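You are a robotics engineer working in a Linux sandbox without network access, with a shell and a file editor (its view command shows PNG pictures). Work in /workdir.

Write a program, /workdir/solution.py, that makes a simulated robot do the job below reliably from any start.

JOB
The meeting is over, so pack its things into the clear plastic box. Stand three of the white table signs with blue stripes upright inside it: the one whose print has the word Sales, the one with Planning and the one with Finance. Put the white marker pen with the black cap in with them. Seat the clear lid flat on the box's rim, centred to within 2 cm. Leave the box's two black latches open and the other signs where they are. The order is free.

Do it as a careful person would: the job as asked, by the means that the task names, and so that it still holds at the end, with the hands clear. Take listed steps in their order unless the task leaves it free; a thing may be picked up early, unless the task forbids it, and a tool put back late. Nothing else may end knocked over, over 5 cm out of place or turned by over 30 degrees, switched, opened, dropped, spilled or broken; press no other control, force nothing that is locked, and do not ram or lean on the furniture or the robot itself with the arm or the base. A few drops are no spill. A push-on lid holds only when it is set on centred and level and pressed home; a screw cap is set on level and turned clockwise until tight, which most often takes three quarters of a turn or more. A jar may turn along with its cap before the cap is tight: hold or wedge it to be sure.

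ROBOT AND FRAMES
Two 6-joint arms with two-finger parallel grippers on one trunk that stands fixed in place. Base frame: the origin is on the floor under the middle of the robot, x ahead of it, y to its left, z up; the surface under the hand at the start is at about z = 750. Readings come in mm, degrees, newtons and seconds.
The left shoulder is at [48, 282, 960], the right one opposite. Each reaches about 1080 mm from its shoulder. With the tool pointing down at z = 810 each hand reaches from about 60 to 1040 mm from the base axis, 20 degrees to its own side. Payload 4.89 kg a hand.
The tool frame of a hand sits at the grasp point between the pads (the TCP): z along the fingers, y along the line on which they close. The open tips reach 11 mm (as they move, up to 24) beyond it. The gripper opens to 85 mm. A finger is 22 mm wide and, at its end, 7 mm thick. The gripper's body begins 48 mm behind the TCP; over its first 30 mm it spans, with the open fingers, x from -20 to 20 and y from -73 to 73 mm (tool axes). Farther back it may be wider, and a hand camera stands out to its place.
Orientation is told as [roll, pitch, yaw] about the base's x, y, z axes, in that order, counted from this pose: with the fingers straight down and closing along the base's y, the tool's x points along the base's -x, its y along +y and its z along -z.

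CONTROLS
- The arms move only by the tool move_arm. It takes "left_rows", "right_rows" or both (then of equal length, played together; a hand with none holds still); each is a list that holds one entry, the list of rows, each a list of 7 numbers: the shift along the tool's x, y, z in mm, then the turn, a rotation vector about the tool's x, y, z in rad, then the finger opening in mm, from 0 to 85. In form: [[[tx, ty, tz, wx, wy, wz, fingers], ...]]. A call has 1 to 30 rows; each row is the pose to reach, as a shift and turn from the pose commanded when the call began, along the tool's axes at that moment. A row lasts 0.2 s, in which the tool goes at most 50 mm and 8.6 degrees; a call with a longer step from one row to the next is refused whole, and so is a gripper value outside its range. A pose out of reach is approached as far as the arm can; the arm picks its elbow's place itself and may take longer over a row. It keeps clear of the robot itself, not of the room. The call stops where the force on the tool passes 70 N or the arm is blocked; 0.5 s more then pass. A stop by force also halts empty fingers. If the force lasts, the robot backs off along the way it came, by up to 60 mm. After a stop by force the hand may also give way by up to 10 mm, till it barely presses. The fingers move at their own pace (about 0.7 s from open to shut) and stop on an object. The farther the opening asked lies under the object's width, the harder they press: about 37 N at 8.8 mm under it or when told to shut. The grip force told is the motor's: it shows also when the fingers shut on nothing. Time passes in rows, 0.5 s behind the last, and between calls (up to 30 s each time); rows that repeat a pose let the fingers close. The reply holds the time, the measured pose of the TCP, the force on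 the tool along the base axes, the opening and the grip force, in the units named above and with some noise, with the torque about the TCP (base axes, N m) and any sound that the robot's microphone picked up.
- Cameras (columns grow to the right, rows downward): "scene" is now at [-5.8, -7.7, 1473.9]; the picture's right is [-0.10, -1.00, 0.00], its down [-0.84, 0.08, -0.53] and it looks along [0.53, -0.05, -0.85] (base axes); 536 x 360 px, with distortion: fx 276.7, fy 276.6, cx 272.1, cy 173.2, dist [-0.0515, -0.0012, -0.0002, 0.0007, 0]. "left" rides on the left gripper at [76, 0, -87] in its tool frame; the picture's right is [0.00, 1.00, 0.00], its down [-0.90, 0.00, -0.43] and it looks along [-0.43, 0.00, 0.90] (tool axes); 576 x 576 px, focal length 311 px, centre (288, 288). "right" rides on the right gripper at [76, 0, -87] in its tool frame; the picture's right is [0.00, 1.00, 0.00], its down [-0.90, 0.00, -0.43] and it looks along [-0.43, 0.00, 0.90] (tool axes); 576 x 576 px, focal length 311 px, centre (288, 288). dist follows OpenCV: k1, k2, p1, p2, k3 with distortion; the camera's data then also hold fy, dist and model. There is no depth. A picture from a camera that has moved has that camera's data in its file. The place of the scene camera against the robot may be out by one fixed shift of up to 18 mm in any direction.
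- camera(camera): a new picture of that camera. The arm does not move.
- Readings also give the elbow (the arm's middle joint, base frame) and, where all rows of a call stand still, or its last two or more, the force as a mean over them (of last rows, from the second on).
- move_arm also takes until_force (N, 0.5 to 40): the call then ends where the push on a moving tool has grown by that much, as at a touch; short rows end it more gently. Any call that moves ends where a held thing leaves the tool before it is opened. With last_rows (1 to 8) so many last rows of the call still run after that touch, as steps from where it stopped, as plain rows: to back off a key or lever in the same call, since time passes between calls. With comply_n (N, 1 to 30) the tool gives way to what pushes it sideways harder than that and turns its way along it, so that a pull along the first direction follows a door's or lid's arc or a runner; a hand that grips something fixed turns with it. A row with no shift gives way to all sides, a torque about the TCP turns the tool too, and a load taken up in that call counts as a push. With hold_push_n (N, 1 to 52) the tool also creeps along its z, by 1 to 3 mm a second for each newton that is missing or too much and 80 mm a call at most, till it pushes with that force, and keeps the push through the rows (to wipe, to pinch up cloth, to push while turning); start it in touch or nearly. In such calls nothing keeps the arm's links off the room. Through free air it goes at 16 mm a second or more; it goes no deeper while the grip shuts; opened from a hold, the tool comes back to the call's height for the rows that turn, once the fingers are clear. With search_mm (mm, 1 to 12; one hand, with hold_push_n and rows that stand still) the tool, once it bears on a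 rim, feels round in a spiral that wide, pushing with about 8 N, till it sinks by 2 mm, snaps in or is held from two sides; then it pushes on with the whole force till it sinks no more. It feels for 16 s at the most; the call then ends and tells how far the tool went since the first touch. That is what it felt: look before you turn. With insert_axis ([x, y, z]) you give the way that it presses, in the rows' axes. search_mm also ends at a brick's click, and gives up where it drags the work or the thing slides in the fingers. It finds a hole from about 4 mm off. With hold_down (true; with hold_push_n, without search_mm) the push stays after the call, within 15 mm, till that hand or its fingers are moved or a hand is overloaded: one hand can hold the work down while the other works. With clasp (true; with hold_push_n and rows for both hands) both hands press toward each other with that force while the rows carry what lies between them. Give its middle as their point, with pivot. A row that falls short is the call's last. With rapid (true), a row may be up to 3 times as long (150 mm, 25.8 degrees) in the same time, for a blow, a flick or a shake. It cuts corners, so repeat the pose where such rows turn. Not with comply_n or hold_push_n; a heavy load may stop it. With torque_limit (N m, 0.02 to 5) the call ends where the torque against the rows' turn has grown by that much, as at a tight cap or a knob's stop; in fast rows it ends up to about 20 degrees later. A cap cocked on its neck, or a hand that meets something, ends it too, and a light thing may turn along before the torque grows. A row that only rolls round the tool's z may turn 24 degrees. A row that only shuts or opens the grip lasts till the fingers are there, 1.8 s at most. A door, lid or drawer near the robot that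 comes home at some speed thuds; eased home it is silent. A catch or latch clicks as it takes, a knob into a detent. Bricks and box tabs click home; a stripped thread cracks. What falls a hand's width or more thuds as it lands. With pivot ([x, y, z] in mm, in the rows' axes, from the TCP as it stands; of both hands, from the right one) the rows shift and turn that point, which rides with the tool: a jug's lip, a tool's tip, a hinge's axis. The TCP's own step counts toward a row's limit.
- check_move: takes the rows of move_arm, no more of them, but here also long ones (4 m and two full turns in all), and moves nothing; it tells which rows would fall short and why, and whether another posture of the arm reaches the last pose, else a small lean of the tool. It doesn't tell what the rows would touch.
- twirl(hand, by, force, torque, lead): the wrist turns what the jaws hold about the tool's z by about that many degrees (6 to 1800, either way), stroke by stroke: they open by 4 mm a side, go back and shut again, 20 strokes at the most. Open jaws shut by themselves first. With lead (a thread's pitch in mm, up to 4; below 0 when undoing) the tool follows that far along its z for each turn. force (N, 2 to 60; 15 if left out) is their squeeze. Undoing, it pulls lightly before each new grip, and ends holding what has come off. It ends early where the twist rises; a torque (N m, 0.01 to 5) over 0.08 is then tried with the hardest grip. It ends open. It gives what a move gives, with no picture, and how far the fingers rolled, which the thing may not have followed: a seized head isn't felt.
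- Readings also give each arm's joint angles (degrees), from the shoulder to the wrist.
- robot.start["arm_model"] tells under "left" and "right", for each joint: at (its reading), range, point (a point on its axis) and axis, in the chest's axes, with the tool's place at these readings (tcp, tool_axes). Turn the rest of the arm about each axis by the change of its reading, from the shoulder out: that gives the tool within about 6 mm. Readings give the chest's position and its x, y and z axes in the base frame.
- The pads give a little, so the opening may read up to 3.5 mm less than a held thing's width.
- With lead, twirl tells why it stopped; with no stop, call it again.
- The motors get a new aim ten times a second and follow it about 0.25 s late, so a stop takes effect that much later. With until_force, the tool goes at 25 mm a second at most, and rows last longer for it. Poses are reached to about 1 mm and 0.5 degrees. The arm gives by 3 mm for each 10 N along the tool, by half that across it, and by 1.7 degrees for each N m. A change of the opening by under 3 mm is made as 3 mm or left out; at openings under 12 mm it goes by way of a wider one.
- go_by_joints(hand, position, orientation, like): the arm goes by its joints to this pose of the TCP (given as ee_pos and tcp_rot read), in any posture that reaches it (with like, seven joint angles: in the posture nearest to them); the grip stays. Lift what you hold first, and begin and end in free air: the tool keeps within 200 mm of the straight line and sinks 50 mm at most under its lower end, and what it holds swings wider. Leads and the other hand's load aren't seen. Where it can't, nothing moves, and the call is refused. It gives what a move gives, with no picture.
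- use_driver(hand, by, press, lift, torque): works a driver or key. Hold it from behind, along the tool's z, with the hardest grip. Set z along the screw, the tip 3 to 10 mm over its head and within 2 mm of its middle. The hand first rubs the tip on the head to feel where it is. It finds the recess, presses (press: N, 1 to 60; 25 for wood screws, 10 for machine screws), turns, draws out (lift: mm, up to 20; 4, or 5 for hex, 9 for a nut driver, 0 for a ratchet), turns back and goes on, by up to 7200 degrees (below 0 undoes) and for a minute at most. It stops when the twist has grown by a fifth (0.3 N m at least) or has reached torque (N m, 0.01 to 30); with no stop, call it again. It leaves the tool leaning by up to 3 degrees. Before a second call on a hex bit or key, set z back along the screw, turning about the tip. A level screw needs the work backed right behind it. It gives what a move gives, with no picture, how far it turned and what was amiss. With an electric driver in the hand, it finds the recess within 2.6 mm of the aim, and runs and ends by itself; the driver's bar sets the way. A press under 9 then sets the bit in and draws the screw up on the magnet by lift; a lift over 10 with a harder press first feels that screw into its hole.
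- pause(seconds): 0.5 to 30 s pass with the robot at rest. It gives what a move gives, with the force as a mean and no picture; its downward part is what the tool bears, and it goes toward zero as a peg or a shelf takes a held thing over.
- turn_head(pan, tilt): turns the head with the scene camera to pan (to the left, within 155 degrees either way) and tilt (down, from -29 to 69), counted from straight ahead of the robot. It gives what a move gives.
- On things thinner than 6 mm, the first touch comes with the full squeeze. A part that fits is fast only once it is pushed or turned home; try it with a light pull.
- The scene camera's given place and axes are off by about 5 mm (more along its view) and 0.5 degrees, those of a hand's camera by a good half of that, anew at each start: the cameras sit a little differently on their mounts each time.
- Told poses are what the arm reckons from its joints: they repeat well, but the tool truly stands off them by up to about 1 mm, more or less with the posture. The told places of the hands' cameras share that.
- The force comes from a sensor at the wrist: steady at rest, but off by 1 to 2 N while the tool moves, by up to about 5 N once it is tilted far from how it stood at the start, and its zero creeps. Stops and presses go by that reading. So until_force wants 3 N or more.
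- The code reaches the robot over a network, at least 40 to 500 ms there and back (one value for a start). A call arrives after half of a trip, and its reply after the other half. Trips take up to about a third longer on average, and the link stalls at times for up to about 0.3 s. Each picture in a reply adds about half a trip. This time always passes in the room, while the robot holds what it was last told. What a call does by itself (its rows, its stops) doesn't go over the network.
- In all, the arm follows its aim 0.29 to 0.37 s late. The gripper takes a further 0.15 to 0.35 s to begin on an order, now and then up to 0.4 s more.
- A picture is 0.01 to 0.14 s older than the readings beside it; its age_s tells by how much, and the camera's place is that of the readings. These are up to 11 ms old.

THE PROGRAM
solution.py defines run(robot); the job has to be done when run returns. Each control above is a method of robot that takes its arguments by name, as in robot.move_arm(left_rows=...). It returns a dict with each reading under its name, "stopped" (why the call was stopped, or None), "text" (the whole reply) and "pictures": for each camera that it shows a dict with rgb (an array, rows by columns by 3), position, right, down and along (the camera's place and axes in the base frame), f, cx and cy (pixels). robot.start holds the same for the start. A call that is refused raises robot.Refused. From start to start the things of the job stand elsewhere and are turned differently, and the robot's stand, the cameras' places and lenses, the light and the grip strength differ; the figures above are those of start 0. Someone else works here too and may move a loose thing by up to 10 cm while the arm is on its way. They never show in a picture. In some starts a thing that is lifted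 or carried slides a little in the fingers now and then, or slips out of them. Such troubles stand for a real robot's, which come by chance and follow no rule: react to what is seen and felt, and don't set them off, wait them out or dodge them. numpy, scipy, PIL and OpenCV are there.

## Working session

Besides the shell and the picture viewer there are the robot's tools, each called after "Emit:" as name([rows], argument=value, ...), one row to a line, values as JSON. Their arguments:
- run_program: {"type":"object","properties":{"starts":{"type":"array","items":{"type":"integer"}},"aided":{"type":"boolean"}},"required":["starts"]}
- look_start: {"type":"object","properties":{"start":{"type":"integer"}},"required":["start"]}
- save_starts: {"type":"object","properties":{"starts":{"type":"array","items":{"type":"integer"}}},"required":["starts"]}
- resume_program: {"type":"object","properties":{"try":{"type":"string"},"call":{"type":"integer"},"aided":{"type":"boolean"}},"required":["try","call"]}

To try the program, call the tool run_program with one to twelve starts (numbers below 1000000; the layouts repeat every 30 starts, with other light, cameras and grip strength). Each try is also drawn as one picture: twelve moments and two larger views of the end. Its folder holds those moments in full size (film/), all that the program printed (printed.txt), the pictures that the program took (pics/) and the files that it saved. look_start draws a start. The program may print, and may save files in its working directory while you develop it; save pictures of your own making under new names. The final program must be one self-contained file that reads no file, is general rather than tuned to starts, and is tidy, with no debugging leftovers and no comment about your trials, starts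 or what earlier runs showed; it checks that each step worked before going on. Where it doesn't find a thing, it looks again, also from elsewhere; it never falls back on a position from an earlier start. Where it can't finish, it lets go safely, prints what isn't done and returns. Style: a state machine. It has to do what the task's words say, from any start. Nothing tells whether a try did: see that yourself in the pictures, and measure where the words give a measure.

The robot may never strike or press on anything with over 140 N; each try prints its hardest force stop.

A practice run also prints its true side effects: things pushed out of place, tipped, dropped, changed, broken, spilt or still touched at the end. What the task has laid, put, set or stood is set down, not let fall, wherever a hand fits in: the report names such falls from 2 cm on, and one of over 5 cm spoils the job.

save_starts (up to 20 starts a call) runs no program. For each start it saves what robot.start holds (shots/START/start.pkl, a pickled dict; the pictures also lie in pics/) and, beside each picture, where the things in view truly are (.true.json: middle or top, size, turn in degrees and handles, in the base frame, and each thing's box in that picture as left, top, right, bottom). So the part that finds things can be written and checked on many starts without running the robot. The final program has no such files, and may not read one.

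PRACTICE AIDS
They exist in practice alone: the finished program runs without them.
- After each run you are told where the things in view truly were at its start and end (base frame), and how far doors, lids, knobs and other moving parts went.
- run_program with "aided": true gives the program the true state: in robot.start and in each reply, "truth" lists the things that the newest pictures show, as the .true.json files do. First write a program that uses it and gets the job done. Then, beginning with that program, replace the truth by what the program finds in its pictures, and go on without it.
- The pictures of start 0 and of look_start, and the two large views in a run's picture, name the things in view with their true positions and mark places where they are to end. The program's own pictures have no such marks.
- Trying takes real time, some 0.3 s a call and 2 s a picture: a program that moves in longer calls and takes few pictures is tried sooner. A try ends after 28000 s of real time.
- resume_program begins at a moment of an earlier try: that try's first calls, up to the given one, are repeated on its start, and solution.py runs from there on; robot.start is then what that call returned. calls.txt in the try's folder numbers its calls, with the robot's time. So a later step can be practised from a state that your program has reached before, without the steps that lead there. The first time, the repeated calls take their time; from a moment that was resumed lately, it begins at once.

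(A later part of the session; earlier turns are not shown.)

Emit:
run_program(starts=[83,84,85,86,87,88,89,90,91,92,93,94], aided=true)

```text
start 83: the program ran to its end; ended at 413 s after 216 calls; force stops 0; side effects: none; picture: runs/045_start83/film.png
truly, at the start (base frame, mm): table sign middle [775.0, -291.0, 804.0], turned 87.0 degrees; storage box top [694.0, 263.0, 754.0], turned 86.0 degrees; table sign middle [554.0, -504.0, 804.0], turned -154.0 degrees; table sign middle [371.0, 99.0, 804.0], turned -79.0 degrees; marker pen middle [558.0, 530.0, 759.0], turned -90.0 degrees; clear box lid middle [508.0, -210.0, 758.0], turned 8.0 degrees; rim of the clear storage box top [694.0, 263.0, 881.0], turned 86.0 degrees; left latch of the clear box middle [681.0, 55.0, 860.0], turned to 158.0 degrees (shut 0.0, open 158.0); clear storage box middle [694.0, 263.0, 822.0], turned 86.0 degrees; earbud case lid middle [845.0, -462.0, 937.0], turned to -0.0 degrees (shut 0.0, open 100.0); right latch of the clear box middle [707.0, 471.0, 860.0], turned to 158.0 degrees (shut 0.0, open 158.0)
truly, at the end (base frame, mm): table sign middle [688.0, 229.0, 808.0], turned 86.0 degrees; storage box top [688.0, 263.0, 754.0], turned 86.0 degrees; table sign middle [624.0, 233.0, 808.0], turned -94.0 degrees; table sign middle [752.0, 226.0, 808.0], turned -93.0 degrees; marker pen middle [706.0, 374.0, 764.0], turned 86.0 degrees; clear box lid middle [689.0, 261.0, 889.0], turned 87.0 degrees; rim of the clear storage box top [688.0, 263.0, 881.0], turned 86.0 degrees; right latch of the clear box middle [701.0, 470.0, 860.0], turned to 158.0 degrees (shut 0.0, open 158.0)
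truly, parts that move: left latch of the clear box turns from 0 (shut) to 158 (open) degrees: 158 at the start, 158 to 158 on the way, 158 at the end; earbud case lid turns from 0 (shut) to 100 (open) degrees: -0 at the start, -0 to -0 on the way, -0 at the end; right latch of the clear box turns from 0 (shut) to 158 (open) degrees: 158 at the start, 158 to 158 on the way, 158 at the end; canister flap turns from 0 (shut) to 130 (open) degrees: -0 at the start, -0 to -0 on the way, -0 at the end; right cable flap turns from 0 (shut) to 100 (open) degrees: -0 at the start, -0 to -0 on the way, -0 at the end; right pedestal top drawer slides from 0 (shut) to 360 (open) mm: 0 at the start, 0 to 0 on the way, 0 at the end; drawer key turns from 0 (shut) to 90 (open) degrees: 90 at the start, 90 to 90 on the way, 90 at the end
All is packed and the lid is seated.

start 84: the program ran to its end; ended at 506 s after 219 calls; force stops 0; side effects: none; picture: runs/045_start84/film.png
truly, at the start (base frame, mm): table sign middle [831.0, -166.0, 804.0], turned 91.0 degrees; storage box top [619.0, 221.0, 754.0], turned -89.0 degrees; table sign middle [386.0, -506.0, 804.0], turned 144.0 degrees; table sign middle [366.0, 103.0, 804.0], turned -126.0 degrees; marker pen middle [558.0, 530.0, 759.0], turned -90.0 degrees; clear box lid middle [535.0, -192.0, 758.0], turned 8.0 degrees; rim of the clear storage box top [619.0, 221.0, 881.0], turned -89.0 degrees; left latch of the clear box middle [617.0, 429.0, 860.0], turned to 158.0 degrees (shut 0.0, open 158.0); clear storage box middle [619.0, 221.0, 822.0], turned -89.0 degrees; right latch of the clear box middle [621.0, 13.0, 860.0], turned to 158.0 degrees (shut 0.0, open 158.0); black marker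 pen cap middle [611.0, 530.0, 760.0], turned -90.0 degrees
truly, at the end (base frame, mm): table sign middle [544.0, 255.0, 808.0], turned 90.0 degrees; table sign middle [673.0, 255.0, 808.0], turned 90.0 degrees; table sign middle [609.0, 255.0, 808.0], turned -89.0 degrees; marker pen middle [600.0, 102.0, 764.0], turned 90.0 degrees; clear box lid middle [611.0, 220.0, 889.0], turned -90.0 degrees; rim of the clear storage box top [610.0, 220.0, 881.0], turned -90.0 degrees; left latch of the clear box middle [609.0, 428.0, 860.0], turned to 158.0 degrees (shut 0.0, open 158.0)
truly, parts that move: left latch of the clear box turns from 0 (shut) to 158 (open) degrees: 158 at the start, 158 to 158 on the way, 158 at the end; right latch of the clear box turns from 0 (shut) to 158 (open) degrees: 158 at the start, 158 to 158 on the way, 158 at the end; earbud case lid turns from 0 (shut) to 100 (open) degrees: -0 at the start, -0 to -0 on the way, -0 at the end; canister flap turns from 0 (shut) to 130 (open) degrees: -0 at the start, -0 to -0 on the way, -0 at the end; right cable flap turns from 0 (shut) to 100 (open) degrees: -0 at the start, -0 to -0 on the way, -0 at the end; drawer key turns from 0 (shut) to 90 (open) degrees: 90 at the start, 90 to 90 on the way, 90 at the end; right pedestal top drawer slides from 0 (shut) to 360 (open) mm: 0 at the start, 0 to 0 on the way, 0 at the end
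All is packed and the lid is seated.

start 85: the program ran to its end; ended at 446 s after 211 calls; force stops 0; side effects: none; picture: runs/045_start85/film.png
truly, at the start (base frame, mm): table sign middle [783.0, -327.0, 804.0], turned 115.0 degrees; storage box top [569.0, 121.0, 754.0], turned -89.0 degrees; table sign middle [432.0, -697.0, 804.0], turned 38.0 degrees; table sign middle [316.0, 254.0, 804.0], turned 43.0 degrees; marker pen middle [508.0, 430.0, 759.0], turned -90.0 degrees; clear box lid middle [430.0, -412.0, 758.0], turned 8.0 degrees; rim of the clear storage box top [569.0, 121.0, 881.0], turned -89.0 degrees; right latch of the clear box middle [571.0, -87.0, 860.0], turned to 158.0 degrees (shut 0.0, open 158.0); clear storage box middle [569.0, 121.0, 822.0], turned -89.0 degrees; left latch of the clear box middle [567.0, 329.0, 860.0], turned to 158.0 degrees (shut 0.0, open 158.0)
truly, at the end (base frame, mm): table sign middle [561.0, 158.0, 808.0], turned 90.0 degrees; storage box top [563.0, 123.0, 754.0], turned -90.0 degrees; table sign middle [498.0, 158.0, 808.0], turned 90.0 degrees; table sign middle [627.0, 158.0, 808.0], turned 90.0 degrees; marker pen middle [553.0, 15.0, 764.0], turned -90.0 degrees; clear box lid middle [563.0, 123.0, 889.0], turned 90.0 degrees; rim of the clear storage box top [563.0, 123.0, 881.0], turned -90.0 degrees; left latch of the clear box middle [563.0, 331.0, 860.0], turned to 158.0 degrees (shut 0.0, open 158.0); table sign middle [650.0, 600.0, 804.0], turned -76.0 degrees; earbud case lid middle [795.0, -562.0, 937.0], turned to -0.0 degrees (shut 0.0, open 100.0)
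truly, parts that move: right latch of the clear box turns from 0 (shut) to 158 (open) degrees: 158 at the start, 158 to 158 on the way, 158 at the end; left latch of the clear box turns from 0 (shut) to 158 (open) degrees: 158 at the start, 158 to 158 on the way, 158 at the end; earbud case lid turns from 0 (shut) to 100 (open) degrees: -0 at the start, -0 to -0 on the way, -0 at the end; canister flap turns from 0 (shut) to 130 (open) degrees: -0 at the start, -0 to -0 on the way, -0 at the end; right cable flap turns from 0 (shut) to 100 (open) degrees: -0 at the start, -0 to -0 on the way, -0 at the end; drawer key turns from 0 (shut) to 90 (open) degrees: 90 at the start, 90 to 90 on the way, 90 at the end; right pedestal top drawer slides from 0 (shut) to 360 (open) mm: 0 at the start, 0 to 0 on the way, 0 at the end
All is packed and the lid is seated.

start 86: the program ran to its end; ended at 438 s after 217 calls; force stops 0; side effects: none; picture: runs/045_start86/film.png
truly, at the start (base frame, mm): table sign middle [717.0, -138.0, 804.0], turned 99.0 degrees; storage box top [533.0, 225.0, 754.0], turned -102.0 degrees; table sign middle [427.0, -573.0, 804.0], turned 157.0 degrees; table sign middle [262.0, 272.0, 804.0], turned -115.0 degrees; marker pen middle [458.0, 530.0, 759.0], turned -90.0 degrees; clear box lid middle [436.0, -294.0, 758.0], turned 8.0 degrees; rim of the clear storage box top [533.0, 225.0, 881.0], turned -102.0 degrees; left latch of the clear box middle [576.0, 429.0, 860.0], turned to 158.0 degrees (shut 0.0, open 158.0); clear storage box middle [533.0, 225.0, 822.0], turned -102.0 degrees; right latch of the clear box middle [490.0, 21.0, 860.0], turned to 158.0 degrees (shut 0.0, open 158.0); black marker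 pen cap middle [511.0, 530.0, 760.0], turned -90.0 degrees
truly, at the end (base frame, mm): table sign middle [534.0, 261.0, 808.0], turned 78.0 degrees; storage box top [525.0, 227.0, 754.0], turned -102.0 degrees; table sign middle [471.0, 274.0, 808.0], turned -102.0 degrees; table sign middle [595.0, 248.0, 808.0], turned -102.0 degrees; marker pen middle [497.0, 138.0, 764.0], turned -102.0 degrees; clear box lid middle [527.0, 227.0, 889.0], turned 78.0 degrees; rim of the clear storage box top [525.0, 227.0, 881.0], turned -102.0 degrees; left latch of the clear box middle [569.0, 430.0, 860.0], turned to 158.0 degrees (shut 0.0, open 158.0); earbud case lid middle [746.0, -461.0, 937.0], turned to -0.0 degrees (shut 0.0, open 100.0); earbud case middle [746.0, -461.0, 916.0], turned -70.0 degrees; table sign middle [600.0, 700.0, 804.0], turned -76.0 degrees
truly, parts that move: left latch of the clear box turns from 0 (shut) to 158 (open) degrees: 158 at the start, 158 to 158 on the way, 158 at the end; right latch of the clear box turns from 0 (shut) to 158 (open) degrees: 158 at the start, 158 to 158 on the way, 158 at the end; earbud case lid turns from 0 (shut) to 100 (open) degrees: -0 at the start, -0 to -0 on the way, -0 at the end; canister flap turns from 0 (shut) to 130 (open) degrees: -0 at the start, -0 to -0 on the way, -0 at the end; right cable flap turns from 0 (shut) to 100 (open) degrees: -0 at the start, -0 to -0 on the way, -0 at the end; right pedestal top drawer slides from 0 (shut) to 360 (open) mm: 0 at the start, 0 to 0 on the way, 0 at the end
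All is packed and the lid is seated.

start 87: the program ran to its end; ended at 485 s after 216 calls; force stops 0; side effects: none; picture: runs/045_start87/film.png
truly, at the start (base frame, mm): table sign middle [724.0, -183.0, 804.0], turned 92.0 degrees; storage box top [648.0, 250.0, 754.0], turned 78.0 degrees; table sign middle [288.0, -524.0, 804.0], turned -98.0 degrees; table sign middle [324.0, 290.0, 804.0], turned 72.0 degrees; marker pen middle [508.0, 530.0, 759.0], turned -90.0 degrees; clear box lid middle [457.0, -225.0, 758.0], turned 8.0 degrees; rim of the clear storage box top [648.0, 250.0, 881.0], turned 78.0 degrees; right latch of the clear box middle [693.0, 453.0, 860.0], turned to 158.0 degrees (shut 0.0, open 158.0); clear storage box middle [648.0, 250.0, 822.0], turned 78.0 degrees; left latch of the clear box middle [603.0, 47.0, 860.0], turned to 158.0 degrees (shut 0.0, open 158.0); black marker pen cap middle [561.0, 530.0, 760.0], turned -90.0 degrees
truly, at the end (base frame, mm): table sign middle [646.0, 271.0, 808.0], turned 77.0 degrees; storage box top [641.0, 253.0, 754.0], turned 77.0 degrees; table sign middle [712.0, 273.0, 808.0], turned -103.0 degrees; table sign middle [587.0, 301.0, 808.0], turned 77.0 degrees; marker pen middle [607.0, 149.0, 764.0], turned -103.0 degrees; clear box lid middle [642.0, 252.0, 889.0], turned 77.0 degrees; rim of the clear storage box top [641.0, 253.0, 881.0], turned 77.0 degrees; right latch of the clear box middle [687.0, 456.0, 860.0], turned to 158.0 degrees (shut 0.0, open 158.0)
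truly, parts that move: right latch of the clear box turns from 0 (shut) to 158 (open) degrees: 158 at the start, 158 to 158 on the way, 158 at the end; left latch of the clear box turns from 0 (shut) to 158 (open) degrees: 158 at the start, 158 to 158 on the way, 158 at the end; earbud case lid turns from 0 (shut) to 100 (open) degrees: -0 at the start, -0 to -0 on the way, -0 at the end; canister flap turns from 0 (shut) to 130 (open) degrees: -0 at the start, -0 to -0 on the way, -0 at the end; right cable flap turns from 0 (shut) to 100 (open) degrees: -0 at the start, -0 to -0 on the way, -0 at the end; drawer key turns from 0 (shut) to 90 (open) degrees: 90 at the start, 90 to 90 on the way, 90 at the end; right pedestal top drawer slides from 0 (shut) to 360 (open) mm: 0 at the start, 0 to 0 on the way, 0 at the end
All is packed and the lid is seated.

start 88: the program ran to its end; ended at 499 s after 250 calls; force stops 0; side effects: none; picture: runs/045_start88/film.png
truly, at the start (base frame, mm): table sign middle [761.0, -330.0, 804.0], turned -67.0 degrees; storage box top [561.0, 164.0, 754.0], turned -91.0 degrees; table sign middle [501.0, -680.0, 804.0], turned 149.0 degrees; table sign middle [306.0, 223.0, 804.0], turned 92.0 degrees; marker pen middle [508.0, 430.0, 759.0], turned -90.0 degrees; clear box lid middle [462.0, -322.0, 758.0], turned 8.0 degrees; rim of the clear storage box top [561.0, 164.0, 881.0], turned -91.0 degrees; clear storage box middle [561.0, 164.0, 822.0], turned -91.0 degrees; left latch of the clear box middle [563.0, 372.0, 860.0], turned to 158.0 degrees (shut 0.0, open 158.0); right latch of the clear box middle [559.0, -44.0, 860.0], turned to 158.0 degrees (shut 0.0, open 158.0); black marker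 pen cap middle [561.0, 430.0, 760.0], turned -90.0 degrees
truly, at the end (base frame, mm): table sign middle [555.0, 131.0, 808.0], turned -91.0 degrees; storage box top [555.0, 165.0, 754.0], turned -91.0 degrees; table sign middle [491.0, 132.0, 808.0], turned -90.0 degrees; table sign middle [619.0, 131.0, 808.0], turned 89.0 degrees; marker pen middle [567.0, 275.0, 764.0], turned 89.0 degrees; clear box lid middle [556.0, 165.0, 889.0], turned 89.0 degrees; rim of the clear storage box top [555.0, 165.0, 881.0], turned -91.0 degrees; left latch of the clear box middle [557.0, 373.0, 860.0], turned to 158.0 degrees (shut 0.0, open 158.0); table sign middle [650.0, 600.0, 804.0], turned -76.0 degrees; earbud case lid middle [795.0, -562.0, 937.0], turned to -0.0 degrees (shut 0.0, open 100.0)
truly, parts that move: left latch of the clear box turns from 0 (shut) to 158 (open) degrees: 158 at the start, 158 to 158 on the way, 158 at the end; right latch of the clear box turns from 0 (shut) to 158 (open) degrees: 158 at the start, 158 to 158 on the way, 158 at the end; earbud case lid turns from 0 (shut) to 100 (open) degrees: -0 at the start, -0 to -0 on the way, -0 at the end; canister flap turns from 0 (shut) to 130 (open) degrees: -0 at the start, -0 to -0 on the way, -0 at the end; right cable flap turns from 0 (shut) to 100 (open) degrees: -0 at the start, -0 to -0 on the way, -0 at the end; drawer key turns from 0 (shut) to 90 (open) degrees: 90 at the start, 90 to 90 on the way, 90 at the end; right pedestal top drawer slides from 0 (shut) to 360 (open) mm: 0 at the start, 0 to 0 on the way, 0 at the end
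Setback in TAKE: the lid slipped out of the fingers
All is packed and the lid is seated.

start 89: the program ran to its end; ended at 437 s after 217 calls; force stops 0; side effects: none; picture: runs/045_start89/film.png
truly, at the start (base frame, mm): table sign middle [811.0, -280.0, 804.0], turned -67.0 degrees; storage box top [619.0, 171.0, 754.0], turned -89.0 degrees; table sign middle [507.0, -608.0, 804.0], turned -54.0 degrees; table sign middle [359.0, 183.0, 804.0], turned 60.0 degrees; marker pen middle [558.0, 480.0, 759.0], turned -90.0 degrees; clear box lid middle [498.0, -316.0, 758.0], turned 8.0 degrees; rim of the clear storage box top [619.0, 171.0, 881.0], turned -89.0 degrees; left latch of the clear box middle [617.0, 379.0, 860.0], turned to 158.0 degrees (shut 0.0, open 158.0); clear storage box middle [619.0, 171.0, 822.0], turned -89.0 degrees; right latch of the clear box middle [621.0, -37.0, 860.0], turned to 158.0 degrees (shut 0.0, open 158.0); black marker pen cap middle [611.0, 480.0, 760.0], turned -90.0 degrees
truly, at the end (base frame, mm): table sign middle [612.0, 193.0, 808.0], turned -90.0 degrees; storage box top [612.0, 171.0, 754.0], turned -90.0 degrees; table sign middle [548.0, 208.0, 808.0], turned -90.0 degrees; table sign middle [677.0, 205.0, 808.0], turned 90.0 degrees; marker pen middle [602.0, 60.0, 764.0], turned -90.0 degrees; clear box lid middle [612.0, 172.0, 889.0], turned 90.0 degrees; rim of the clear storage box top [612.0, 171.0, 881.0], turned -90.0 degrees; left latch of the clear box middle [610.0, 380.0, 860.0], turned to 158.0 degrees (shut 0.0, open 158.0)
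truly, parts that move: left latch of the clear box turns from 0 (shut) to 158 (open) degrees: 158 at the start, 158 to 158 on the way, 158 at the end; right latch of the clear box turns from 0 (shut) to 158 (open) degrees: 158 at the start, 158 to 158 on the way, 158 at the end; earbud case lid turns from 0 (shut) to 100 (open) degrees: -0 at the start, -0 to -0 on the way, -0 at the end; canister flap turns from 0 (shut) to 130 (open) degrees: -0 at the start, -0 to -0 on the way, -0 at the end; right cable flap turns from 0 (shut) to 100 (open) degrees: -0 at the start, -0 to -0 on the way, -0 at the end; drawer key turns from 0 (shut) to 90 (open) degrees: 90 at the start, 90 to 90 on the way, 90 at the end; right pedestal top drawer slides from 0 (shut) to 360 (open) mm: 0 at the start, 0 to 0 on the way, 0 at the end
All is packed and the lid is seated.

start 90: the program ran to its end; ended at 423 s after 217 calls; force stops 0; side effects: none; picture: runs/045_start90/film.png
truly, at the start (base frame, mm): table sign middle [823.0, -175.0, 804.0], turned 85.0 degrees; storage box top [665.0, 264.0, 754.0], turned -93.0 degrees; table sign middle [562.0, -517.0, 804.0], turned 40.0 degrees; table sign middle [386.0, 32.0, 804.0], turned 167.0 degrees; marker pen middle [558.0, 530.0, 759.0], turned -90.0 degrees; clear box lid middle [530.0, -210.0, 758.0], turned 8.0 degrees; rim of the clear storage box top [665.0, 264.0, 881.0], turned -93.0 degrees; clear storage box middle [665.0, 264.0, 822.0], turned -93.0 degrees; left latch of the clear box middle [677.0, 472.0, 860.0], turned to 158.0 degrees (shut 0.0, open 158.0); right latch of the clear box middle [653.0, 56.0, 860.0], turned to 158.0 degrees (shut 0.0, open 158.0)
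truly, at the end (base frame, mm): table sign middle [596.0, 303.0, 808.0], turned 87.0 degrees; storage box top [658.0, 265.0, 754.0], turned -93.0 degrees; table sign middle [724.0, 281.0, 808.0], turned 86.0 degrees; table sign middle [660.0, 298.0, 808.0], turned -93.0 degrees; marker pen middle [642.0, 152.0, 764.0], turned 87.0 degrees; clear box lid middle [660.0, 265.0, 889.0], turned 87.0 degrees; rim of the clear storage box top [658.0, 265.0, 881.0], turned -93.0 degrees; left latch of the clear box middle [670.0, 473.0, 860.0], turned to 158.0 degrees (shut 0.0, open 158.0)
truly, parts that move: left latch of the clear box turns from 0 (shut) to 158 (open) degrees: 158 at the start, 158 to 158 on the way, 158 at the end; right latch of the clear box turns from 0 (shut) to 158 (open) degrees: 158 at the start, 158 to 158 on the way, 158 at the end; earbud case lid turns from 0 (shut) to 100 (open) degrees: -0 at the start, -0 to -0 on the way, -0 at the end; canister flap turns from 0 (shut) to 130 (open) degrees: -0 at the start, -0 to -0 on the way, -0 at the end; right cable flap turns from 0 (shut) to 100 (open) degrees: -0 at the start, -0 to -0 on the way, -0 at the end; drawer key turns from 0 (shut) to 90 (open) degrees: 90 at the start, 90 to 90 on the way, 90 at the end; right pedestal top drawer slides from 0 (shut) to 360 (open) mm: 0 at the start, 0 to 0 on the way, 0 at the end
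All is packed and the lid is seated.

start 91: the program ran to its end; ended at 465 s after 219 calls; force stops 0; side effects: none; picture: runs/045_start91/film.png
truly, at the start (base frame, mm): table sign middle [799.0, -302.0, 804.0], turned -78.0 degrees; storage box top [607.0, 217.0, 754.0], turned 78.0 degrees; table sign middle [446.0, -672.0, 804.0], turned 142.0 degrees; table sign middle [303.0, 143.0, 804.0], turned 118.0 degrees; marker pen middle [508.0, 480.0, 759.0], turned -90.0 degrees; clear box lid middle [522.0, -382.0, 758.0], turned 8.0 degrees; rim of the clear storage box top [607.0, 217.0, 881.0], turned 78.0 degrees; clear storage box middle [607.0, 217.0, 822.0], turned 78.0 degrees; right latch of the clear box middle [649.0, 421.0, 860.0], turned to 158.0 degrees (shut 0.0, open 158.0); left latch of the clear box middle [565.0, 13.0, 860.0], turned to 158.0 degrees (shut 0.0, open 158.0)
truly, at the end (base frame, mm): table sign middle [594.0, 184.0, 808.0], turned 78.0 degrees; storage box top [600.0, 218.0, 754.0], turned 78.0 degrees; table sign middle [656.0, 172.0, 808.0], turned 79.0 degrees; table sign middle [530.0, 197.0, 808.0], turned 78.0 degrees; marker pen middle [615.0, 350.0, 764.0], turned -101.0 degrees; clear box lid middle [601.0, 218.0, 889.0], turned 78.0 degrees; rim of the clear storage box top [600.0, 218.0, 881.0], turned 78.0 degrees; right latch of the clear box middle [641.0, 422.0, 860.0], turned to 158.0 degrees (shut 0.0, open 158.0); table sign middle [650.0, 650.0, 804.0], turned -76.0 degrees
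truly, parts that move: right latch of the clear box turns from 0 (shut) to 158 (open) degrees: 158 at the start, 158 to 158 on the way, 158 at the end; left latch of the clear box turns from 0 (shut) to 158 (open) degrees: 158 at the start, 158 to 158 on the way, 158 at the end; earbud case lid turns from 0 (shut) to 100 (open) degrees: -0 at the start, -0 to -0 on the way, -0 at the end; canister flap turns from 0 (shut) to 130 (open) degrees: -0 at the start, -0 to -0 on the way, -0 at the end; right cable flap turns from 0 (shut) to 100 (open) degrees: -0 at the start, -0 to -0 on the way, -0 at the end; right pedestal top drawer slides from 0 (shut) to 360 (open) mm: 0 at the start, 0 to 0 on the way, 0 at the end
All is packed and the lid is seated.

start 92: the program ran to its end; ended at 430 s after 220 calls; force stops 0; side effects: none; picture: runs/045_start92/film.png
truly, at the start (base frame, mm): table sign middle [793.0, -499.0, 804.0], turned -102.0 degrees; storage box top [609.0, 238.0, 754.0], turned -89.0 degrees; table sign middle [537.0, -593.0, 804.0], turned 141.0 degrees; table sign middle [356.0, 124.0, 804.0], turned -99.0 degrees; marker pen middle [558.0, 480.0, 759.0], turned -90.0 degrees; clear box lid middle [514.0, -241.0, 758.0], turned 8.0 degrees; rim of the clear storage box top [609.0, 238.0, 881.0], turned -89.0 degrees; clear storage box middle [609.0, 238.0, 822.0], turned -89.0 degrees; right latch of the clear box middle [614.0, 30.0, 860.0], turned to 158.0 degrees (shut 0.0, open 158.0); left latch of the clear box middle [604.0, 446.0, 860.0], turned to 158.0 degrees (shut 0.0, open 158.0); earbud case lid middle [845.0, -512.0, 937.0], turned to -0.0 degrees (shut 0.0, open 100.0); earbud case middle [845.0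, -512.0, 916.0], turned -70.0 degrees; power bank middle [896.0, -441.0, 917.0], turned -133.0 degrees
truly, at the end (base frame, mm): table sign middle [602.0, 275.0, 808.0], turned -89.0 degrees; table sign middle [538.0, 275.0, 808.0], turned 90.0 degrees; table sign middle [666.0, 276.0, 808.0], turned -89.0 degrees; marker pen middle [594.0, 132.0, 764.0], turned -89.0 degrees; clear box lid middle [604.0, 241.0, 889.0], turned 91.0 degrees; rim of the clear storage box top [602.0, 240.0, 881.0], turned -89.0 degrees; left latch of the clear box middle [599.0, 448.0, 860.0], turned to 158.0 degrees (shut 0.0, open 158.0)
truly, parts that move: right latch of the clear box turns from 0 (shut) to 158 (open) degrees: 158 at the start, 158 to 158 on the way, 158 at the end; left latch of the clear box turns from 0 (shut) to 158 (open) degrees: 158 at the start, 158 to 158 on the way, 158 at the end; earbud case lid turns from 0 (shut) to 100 (open) degrees: -0 at the start, -0 to -0 on the way, -0 at the end; canister flap turns from 0 (shut) to 130 (open) degrees: -0 at the start, -0 to -0 on the way, -0 at the end; drawer key turns from 0 (shut) to 90 (open) degrees: 90 at the start, 90 to 90 on the way, 90 at the end; right cable flap turns from 0 (shut) to 100 (open) degrees: -0 at the start, -0 to -0 on the way, -0 at the end; right pedestal top drawer slides from 0 (shut) to 360 (open) mm: 0 at the start, 0 to 0 on the way, 0 at the end
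All is packed and the lid is seated.

start 93: the program ran to its end; ended at 705 s after 343 calls; force stops 0; side effects: none; picture: runs/045_start93/film.png
truly, at the start (base frame, mm): table sign middle [734.0, -251.0, 804.0], turned -78.0 degrees; storage box top [594.0, 249.0, 754.0], turned -87.0 degrees; table sign middle [441.0, -571.0, 804.0], turned -26.0 degrees; table sign middle [307.0, 420.0, 804.0], turned -94.0 degrees; marker pen middle [458.0, 530.0, 759.0], turned -90.0 degrees; clear box lid middle [413.0, -182.0, 758.0], turned 8.0 degrees; rim of the clear storage box top [594.0, 249.0, 881.0], turned -87.0 degrees; right latch of the clear box middle [605.0, 41.0, 860.0], turned to 158.0 degrees (shut 0.0, open 158.0); left latch of the clear box middle [583.0, 457.0, 860.0], turned to 158.0 degrees (shut 0.0, open 158.0); clear storage box middle [594.0, 249.0, 822.0], turned -87.0 degrees; power bank middle [796.0, -391.0, 917.0], turned -133.0 degrees; earbud case lid middle [746.0, -461.0, 937.0], turned to -0.0 degrees (shut 0.0, open 100.0)
truly, at the end (base frame, mm): table sign middle [648.0, 288.0, 808.0], turned -87.0 degrees; storage box top [586.0, 250.0, 754.0], turned -87.0 degrees; table sign middle [521.0, 279.0, 808.0], turned 93.0 degrees; table sign middle [584.0, 285.0, 808.0], turned -87.0 degrees; marker pen middle [581.0, 139.0, 764.0], turned -87.0 degrees; clear box lid middle [588.0, 250.0, 889.0], turned 93.0 degrees; rim of the clear storage box top [586.0, 250.0, 881.0], turned -87.0 degrees; left latch of the clear box middle [575.0, 458.0, 860.0], turned to 158.0 degrees (shut 0.0, open 158.0); earbud case lid middle [746.0, -461.0, 937.0], turned to -0.0 degrees (shut 0.0, open 100.0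); earbud case middle [746.0, -461.0, 916.0], turned -70.0 degrees; table sign middle [600.0, 700.0, 804.0], turned -76.0 degrees
truly, parts that move: right latch of the clear box turns from 0 (shut) to 158 (open) degrees: 158 at the start, 158 to 158 on the way, 158 at the end; left latch of the clear box turns from 0 (shut) to 158 (open) degrees: 158 at the start, 158 to 158 on the way, 158 at the end; earbud case lid turns from 0 (shut) to 100 (open) degrees: -0 at the start, -0 to -0 on the way, -0 at the end; canister flap turns from 0 (shut) to 130 (open) degrees: -0 at the start, -0 to -0 on the way, -0 at the end; right cable flap turns from 0 (shut) to 100 (open) degrees: -0 at the start, -0 to -0 on the way, -0 at the end; right pedestal top drawer slides from 0 (shut) to 360 (open) mm: 0 at the start, 0 to 0 on the way, 0 at the end
Setback in TAKE: the Sales slipped out of the fingers
Setback in TAKE: the Sales slipped out of the fingers
Setback in CARRY: the lid slipped out of the fingers
All is packed and the lid is seated.

start 94: the program ran to its end; ended at 411 s after 212 calls; force stops 0; side effects: none; picture: runs/045_start94/film.png
truly, at the start (base frame, mm): table sign middle [689.0, -299.0, 804.0], turned -97.0 degrees; storage box top [537.0, 161.0, 754.0], turned 109.0 degrees; table sign middle [482.0, -612.0, 804.0], turned -136.0 degrees; table sign middle [261.0, 202.0, 804.0], turned 77.0 degrees; marker pen middle [458.0, 430.0, 759.0], turned -90.0 degrees; clear box lid middle [402.0, -275.0, 758.0], turned 8.0 degrees; rim of the clear storage box top [537.0, 161.0, 881.0], turned 109.0 degrees; left latch of the clear box middle [604.0, -36.0, 860.0], turned to 158.0 degrees (shut 0.0, open 158.0); right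 latch of the clear box middle [470.0, 358.0, 860.0], turned to 158.0 degrees (shut 0.0, open 158.0); clear storage box middle [537.0, 161.0, 822.0], turned 109.0 degrees
truly, at the end (base frame, mm): table sign middle [519.0, 193.0, 808.0], turned -72.0 degrees; storage box top [530.0, 160.0, 754.0], turned 108.0 degrees; table sign middle [458.0, 172.0, 808.0], turned -72.0 degrees; table sign middle [579.0, 214.0, 808.0], turned 108.0 degrees; marker pen middle [556.0, 54.0, 764.0], turned -72.0 degrees; clear box lid middle [531.0, 160.0, 889.0], turned 108.0 degrees; rim of the clear storage box top [530.0, 160.0, 881.0], turned 108.0 degrees; right latch of the clear box middle [464.0, 357.0, 860.0], turned to 158.0 degrees (shut 0.0, open 158.0); earbud case lid middle [745.0, -562.0, 937.0], turned to -0.0 degrees (shut 0.0, open 100.0); table sign middle [600.0, 600.0, 804.0], turned -76.0 degrees; earbud case middle [745.0, -562.0, 916.0], turned -70.0 degrees
truly, parts that move: left latch of the clear box turns from 0 (shut) to 158 (open) degrees: 158 at the start, 158 to 158 on the way, 158 at the end; right latch of the clear box turns from 0 (shut) to 158 (open) degrees: 158 at the start, 158 to 158 on the way, 158 at the end; earbud case lid turns from 0 (shut) to 100 (open) degrees: -0 at the start, -0 to -0 on the way, -0 at the end; canister flap turns from 0 (shut) to 130 (open) degrees: -0 at the start, -0 to -0 on the way, -0 at the end; right cable flap turns from 0 (shut) to 100 (open) degrees: -0 at the start, -0 to -0 on the way, -0 at the end; right pedestal top drawer slides from 0 (shut) to 360 (open) mm: 0 at the start, 0 to 0 on the way, 0 at the end
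All is packed and the lid is seated.
```

```bash
cd /workdir && sed -n 16,300p src/p1_geom.py; cut -c1-160 src/p5_read.py
```

```text
from scipy.spatial.transform import Rotation

# ---------------------------------------------------------------- sizes of the things

DESK = 750.0

SIGN_HALF, SIGN_FOOT, SIGN_TOP = 100.0, 25.0, 107.0
PEN_HALF, PEN_RADIUS = 67.0, 9.5
BOX_FLOOR, BOX_RIM = 4.0, 140.0
FLOOR_HALF, MOUTH_HALF, RIM_HALF = (154.0, 109.0), (175.0, 130.0), (194.0, 149.0)
LID_HALF, LID_TOP, LID_PANEL = (197.0, 152.0), 16.0, 6.0
RIDGE_WIDTH = 29.0
LID_SEAT = 131.0
SIGN_LYING = 103.0

# The desk's fittings, in the frame of its pink screen: x along the screen, y toward the robot.
SCREEN_LOW, SCREEN_TOP = 147.0, 328.0
SHELF_PLACE, SHELF_RADIUS, SHELF_TOP = (-507.0, -16.0), 100.0, 155.0
DESK_LOW, DESK_HIGH = (-760.0, 0.0), (700.0, 585.0)

# ---------------------------------------------------------------- frames and solids

DOWN = np.diag([-1.0, 1.0, -1.0, 1.0])


def shift(x=0.0, y=0.0, z=0.0):
    frame = np.eye(4)
    frame[:3, 3] = x, y, z
    return frame


def turn(axis, degrees):
    frame = np.eye(4)
    i, j = {"x": (1, 2), "y": (2, 0), "z": (0, 1)}[axis]
    c, s = np.cos(np.radians(degrees)), np.sin(np.radians(degrees))
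    frame[i, i], frame[i, j], frame[j, i], frame[j, j] = c, -s, s, c
    return frame


def standing(x, y, yaw, z=DESK):
    return shift(x, y, z) @ turn("z", yaw)


def tipped(degrees):
    """A sign tipped over the edge of its foot that it then leans toward."""
    edge = -np.sign(degrees) * SIGN_FOOT
    return shift(y=edge) @ turn("x", degrees) @ shift(y=-edge)


def inverse(frame):
    return np.linalg.inv(frame)


def apply(frame, points):
    return np.asarray(points, float) @ frame[:3, :3].T + frame[:3, 3]


def heading(frame):
    return float(np.degrees(np.arctan2(frame[1, 0], frame[0, 0])))


def lean(frame):
    return float(np.degrees(np.arccos(np.clip(frame[2, 2], -1, 1))))


def wrap(angle, period=360.0):
    return (angle + period / 2) % period - period / 2


def apart(a, b):
    """Level distance between the origins of two frames."""
    return float(np.linalg.norm(a[:2, 3] - b[:2, 3]))


def frames_of(poses):
    poses = np.asarray(poses, float)
    flat = poses.reshape(-1, 6)
    frames = np.tile(np.eye(4), (len(flat), 1, 1))
    frames[:, :3, :3] = Rotation.from_euler("xyz", flat[:, 3:], degrees=True).as_matrix()
    frames[:, :3, 3] = flat[:, :3]
    return (frames @ DOWN).reshape(poses.shape[:-1] + (4, 4))


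def pose_of(frame):
    r = frame @ DOWN
    angles = np.arctan2([r[2, 1], -r[2, 0], r[1, 0]], [r[2, 2], np.hypot(r[2, 1], r[2, 2]), r[0, 0]])
    return np.r_[frame[:3, 3], np.degrees(angles)]


def moved(pose, x=0.0, y=0.0, z=0.0):
    return pose + [x, y, z, 0, 0, 0]


def at_height(pose, z):
    return moved(pose, z=z - pose[2])


def backed(pose, distance):
    """The pose drawn back along its fingers."""
    return moved(pose, *(-distance * frames_of(pose)[:3, 2]))


def sample_path(poses, step, turn_step):
    """Poses along straight legs, the first given one left out."""
    out = []
    for a, b in zip(poses[:-1], poses[1:]):
        count = max(np.linalg.norm(b[:3] - a[:3]) / step, np.linalg.norm(b[3:] - a[3:]) / turn_step, 1)
        out.append(np.linspace(a, b, int(np.ceil(count)) + 1)[1:])
    return np.concatenate(out)


def about(waypoints, pivot):
    """The way from the first waypoint on, bent so that this point of the tool's frame goes straight."""
    waypoints = np.array(waypoints)
    waypoints[:, :3] += frames_of(waypoints)[:, :3, :3] @ pivot
    poses = sample_path(waypoints, np.inf, 15)
    poses[:, :3] -= frames_of(poses)[:, :3, :3] @ pivot
    return list(poses)


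def outline_distance(x, y, half_x, half_y, corner):
    """Signed distance from a rectangle with round corners."""
    dx, dy = np.abs(x) - half_x + corner, np.abs(y) - half_y + corner
    return np.hypot(np.maximum(dx, 0), np.maximum(dy, 0)) + np.minimum(np.maximum(dx, dy), 0) - corner


def extrude(level, z, low, high):
    """Signed distance from a prism, given that from its cross-section."""
    upright = np.maximum(low - z, z - high)
    return np.hypot(np.maximum(level, 0), np.maximum(upright, 0)) + np.minimum(np.maximum(level, upright), 0)


def block(p, half_x, half_y, low, high, corner=0.0):
    return extrude(outline_distance(p[:, 0], p[:, 1], half_x, half_y, corner), p[:, 2], low, high)


def sign_solid(p):
    return np.minimum(block(p, SIGN_HALF, 2.5, 0, SIGN_TOP), block(p, SIGN_HALF, SIGN_FOOT, 0, 4))


def pen_solid(p):
    return block(p, PEN_HALF, PEN_RADIUS + 1, 0, 2 * PEN_RADIUS + 2)


def lid_solid(p):
    edge = outline_distance(p[:, 0], p[:, 1], *LID_HALF, 35)
    ridge = np.abs(edge + RIDGE_WIDTH / 2) - RIDGE_WIDTH / 2
    return np.minimum(extrude(edge, p[:, 2], 0, LID_PANEL), extrude(ridge, p[:, 2], 0, LID_TOP))


def box_solid(p):
    x, y, z = p.T
    flare = (MOUTH_HALF[0] - FLOOR_HALF[0]) * np.clip(z / 110, 0, 1)
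    wall = outline_distance(x, y, FLOOR_HALF[0] + flare, FLOOR_HALF[1] + flare, 12 + flare)
    mouth = outline_distance(x, y, *MOUTH_HALF, 30)
    rim = outline_distance(x, y, *RIM_HALF, 35)
    latch = outline_distance(np.abs(x) - 204, y, 18, 62, 4)
    lugs = outline_distance(np.abs(x) - 195, y, 12, 70, 2)
    return np.minimum.reduce([
        extrude(np.abs(wall - 2) - 2, z, 0, BOX_RIM),
        extrude(np.maximum(rim, -mouth), z, BOX_RIM - 14, BOX_RIM),
        extrude(latch, z, 88, 128),
        extrude(lugs, z, 115, BOX_RIM + 5)])


def screen_solid(p):
    return np.minimum.reduce([
        block(p + [0, 13, 0], 410, 13, SCREEN_LOW - 12, SCREEN_TOP + 4),
        block(p + [80, 11, 0], 530, 21, SCREEN_LOW - 48, SCREEN_LOW - 6),
        block(p + [-428, 11, 0], 22, 21, 0, SCREEN_LOW),
        block(p + [575, 11, 0], 22, 21, 0, SCREEN_LOW)])


def shelf_solid(p):
    """The disc with the small things on it, and the tall canister at its back."""
    disc = np.hypot(p[:, 0], p[:, 1]) - SHELF_RADIUS
    canister = np.hypot(p[:, 0] + 7, p[:, 1] + 50) - 48
    return np.minimum(extrude(disc, p[:, 2], SHELF_TOP - 18, SHELF_TOP + 28),
                      extrude(canister, p[:, 2], SHELF_TOP, SHELF_TOP + 135))


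def stand_solid(p):
    """The robot's own platform and the post of its head."""
    return np.minimum(block(p, 150, 600, -100, 50), block(p, 50, 50, 0, 800, 50))


def lattice(xs, ys, zs, radius):
    return np.array([(x, y, z, radius) for x in xs for y in ys for z in zs], float)


def round_rectangle(half_x, half_y, corner, spacing):
    """Points along a rectangle with round corners, and their outward normals."""
    points, normals = [], []
    for k in range(4):
        long, short = (half_x, half_y) if k % 2 else (half_y, half_x)
        count = int(round(2 * (long - corner) / spacing))
        side = (np.arange(count) + 0.5) / count * 2 * (long - corner) - (long - corner)
        count = max(1, int(round(corner * np.pi / 2 / spacing)))
        angle = (np.arange(count) + 0.5) / count * np.pi / 2
        arc = np.c_[np.cos(angle), np.sin(angle)]
        quarter = turn("z", 90 * k)[:2, :2].T
        points += [np.c_[np.full(len(side), short), side] @ quarter,
                   (arc * corner + [short - corner, long - corner]) @ quarter]
        normals += [np.tile([1.0, 0.0], (len(side), 1)) @ quarter, arc @ quarter]
    return np.concatenate(points), np.concatenate(normals)


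def _lid_balls():
    edge = round_rectangle(LID_HALF[0] - 8, LID_HALF[1] - 8, 28, 12)[0]
    return np.r_[np.c_[edge, np.full((len(edge), 2), 8.0)],
                 lattice(np.linspace(-160, 160, 11), np.linspace(-115, 115, 9), [8], 6)]


SOLIDS = {"sign": sign_solid, "pen": pen_solid, "lid": lid_solid, "box": box_solid,
          "screen": screen_solid, "shelf": shelf_solid, "stand": stand_solid}
EXTENTS = {"sign": 150, "pen": 75, "lid": 250, "box": 290, "screen": 700, "shelf": 320, "stand": 810}
HEIGHTS = {"sign": SIGN_TOP, "pen": 2 * PEN_RADIUS, "lid": LID_TOP, "box": BOX_RIM,
           "screen": SCREEN_LOW + SCREEN_TOP, "shelf": SHELF_TOP, "hand": 0}
_SIGN_STEPS = np.linspace(2 - SIGN_HALF, SIGN_HALF - 2, 15)
BALLS = {
    "sign": np.r_[lattice(_SIGN_STEPS, [0], np.linspace(15, SIGN_TOP - 2, 6), 2),
                  lattice(_SIGN_STEPS, [2 - SIGN_FOOT, 0, SIGN_FOOT - 2], [2], 2)],
    "pen": lattice(np.linspace(9 - PEN_HALF, PEN_HALF - 9, 13), [0], [PEN_RADIUS], PEN_RADIUS),
    "lid": _lid_balls(),
    "box": lattice([-RIM_HALF[0], RIM_HALF[0]], [-RIM_HALF[1], RIM_HALF[1]], [BOX_RIM], 0)}


@dataclass(eq=False)
class Thing:
    """Something on the desk. Its frame lies under its middle, with x along its length."""
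    kind: str
    frame: np.ndarray
    name: str = ""
    lost: bool = False       # it has to be searched for
    doubted: bool = False    # a close look has to confirm its frame before anything else is done
    placed: bool = False     # it was set down by a hand, not dropped
    rechecked: bool = False  # an approach was already broken off to look at it again
    tries: int = 0
    searches: int = 0
    vanished_at: tuple = None                     # x and y of the place round which it is searched for
    mistakes: list = field(default_factory=list)  # where it was supposed to be, but was not
    eyes: list = field(default_factory=list)      # places from which it was looked for in vain
    views: list = field(default_factory=list)     # pictures of it since it last moved
    misses: list = field(default_factory=list)    # grasp poses that did not work

    @property
    def place(self):
        return self.frame[:3, 3]

    @property
    def middle(self):
        return apply(self.frame, [0, 0, HEIGHTS[self.kind] / 2])

    @property
    def face(self):
        """The normal of the side by which it is recognised."""
        return self.frame[:3, 1 if self.kind == "sign" else 2]

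    @property
    def lowest(self):
        return float((self.points()[:, 2] - BALLS[self.kind][:, 3]).min())

    def forget_looks(self):
        self.vanished_at, self.eyes, self.views = None, [], []

    def points(self):
        return apply(self.frame, BALLS[self.kind][:, :3])

    def distance(self, points):
        local = apply(inverse(self.frame), points)
        distance = np.linalg.norm(local, axis=1) - EXTENTS[self.kind]
        near = distance < 100
        distance[near] = SOLIDS[self.kind](local[near])
        return distance


# ---------------------------------------------------------------- reading the signs

WORD_PROOF = 0.84
# The three words in the signs' typeface, one character to the millimetre.
WORDS = {
    "Sales": """
        ......................................
        ......................................
        ...................+..................
        ...++++++..........#+.................
        ..+##++++.........+##.................
        ..###..++...++++..+##..++++...+++++...
        ..+##......+#++#+..##.+##+#+..##+++...
        ...++++++...+++##..##.##++##++##+++...
        ....++++#+.+++###..##.###+##+.##+++...
        .......+##+##+###..##.##+++#..+++##+..
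        ..+++..+#####++##.+##.##+.+#..+..+#+..
        ..+++++##++##++##.+#+.+#++++..++.+#+..
        ...++++++..++++++..+...++++...++.++...
        ......................................
        ......................................""",
    "Planning": """
        ...........................................................
        ...........................................................
        ............+..........................+...................
        ...#+++++..+#.........................++...................
        ..+##..+#+.##.........................++...................
        ..+#+...##.##...++++..++++++..++++++..++..++++++..+++++#...
        ..+#+..+#+.##..++.+#..+#+.+#+.##+.+#..+#..##+.##..##..##+..
        ..+##.+##..+#..+++##+.+#+.+#+.##..+#+.+#..##..##..##..+#+..
        ..+##+++...##..+++##+.+#...#+.##..+#+.+#..##..+#++#+..+#+..
        ..+#+......##++##+##+.+#...#+.##..+#+.+#..##..+#+.##..##+..
        ..+#+......##++#+++#+.##...#+.##..+#+.+#..##..+#..+#+.##+..
        ..++.......++..++++++.++...++.++...+..++..++...+..+#+.##...
        ..................................................+#+.##...
        ...................................................+++++...
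        ...........................................................""",
    "Finance": """
        ........................................................
        ........................................................
        ........................................................
        ...++++++..++...........................................
        ...##++++..++...........................................
        ..+##......+#...+++++....+++....+++++....++++....+++....
        ...##......+#..+##++#+..+++++..+##++#+..+#++++..##++#...
        ...##+.....##..###.+##.....##..##+.+##..##..++.+#+.+#+..
        ...##++++..##..##+..##.....##+.##+..##.+#+.....###++#+..
        ...##+..+..##..##...##..#++##+.##...##.+#+.....###.+++..
        ...##......##..##+..##+##+.##+.##...##.+##.....##+..+...
        ...##......##..+#...##+##+.##+.##...##..+#.+++.+#+.++...
        ...++......++..++...++.+++.+++.++...++...++++...+++++...
        ........................................................
        ........................................................"""}


def word_scores(view, sign):
    """For each word, how well all of its letters are met somewhere on the sign's line of print."""
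    face = sign.frame @ turn("z", 180 if apply(inverse(sign.frame), view.eye)[1] > 0 else 0)
    band = np.stack(np.meshgrid(np.arange(-97, 97, 0.5), 0.0, np.arange(64, 41, -0.5), indexing="ij"), -1)[:, 0]
    ink = -view.read(view.cue("grey"), apply(inverse(view.frame) @ face, band)).T
    scores = {}
    for word, art in WORDS.items():
        letters = np.float32([[".+#".index(mark) for mark in row] for row in art.split()])
        letters = blurred(cv2.resize(letters, None, fx=2, fy=2), 1.0)
        places = ink.shape[1] - letters.shape[1] + 1
        cuts = np.linspace(0, letters.shape[1], letters.shape[1] // 26 + 1).astype(int)
        pieces = [cv2.matchTemplate(ink[:, a:b + places - 1], letters[:, a:b], cv2.TM_CCOEFF_NORMED)
                  for a, b in zip(cuts[:-1], cuts[1:])]
        scores[word] = float(agreement([ndimage.maximum_filter(piece, 3) for piece in pieces]).max())
    return scores


def read(view, sign):
    """The word that the sign shows, if it is one of the three."""
    scores = word_scores(view, sign)
    word = max(scores, key=scores.get)
    return word if scores[word] >= WORD_PROOF else None
```

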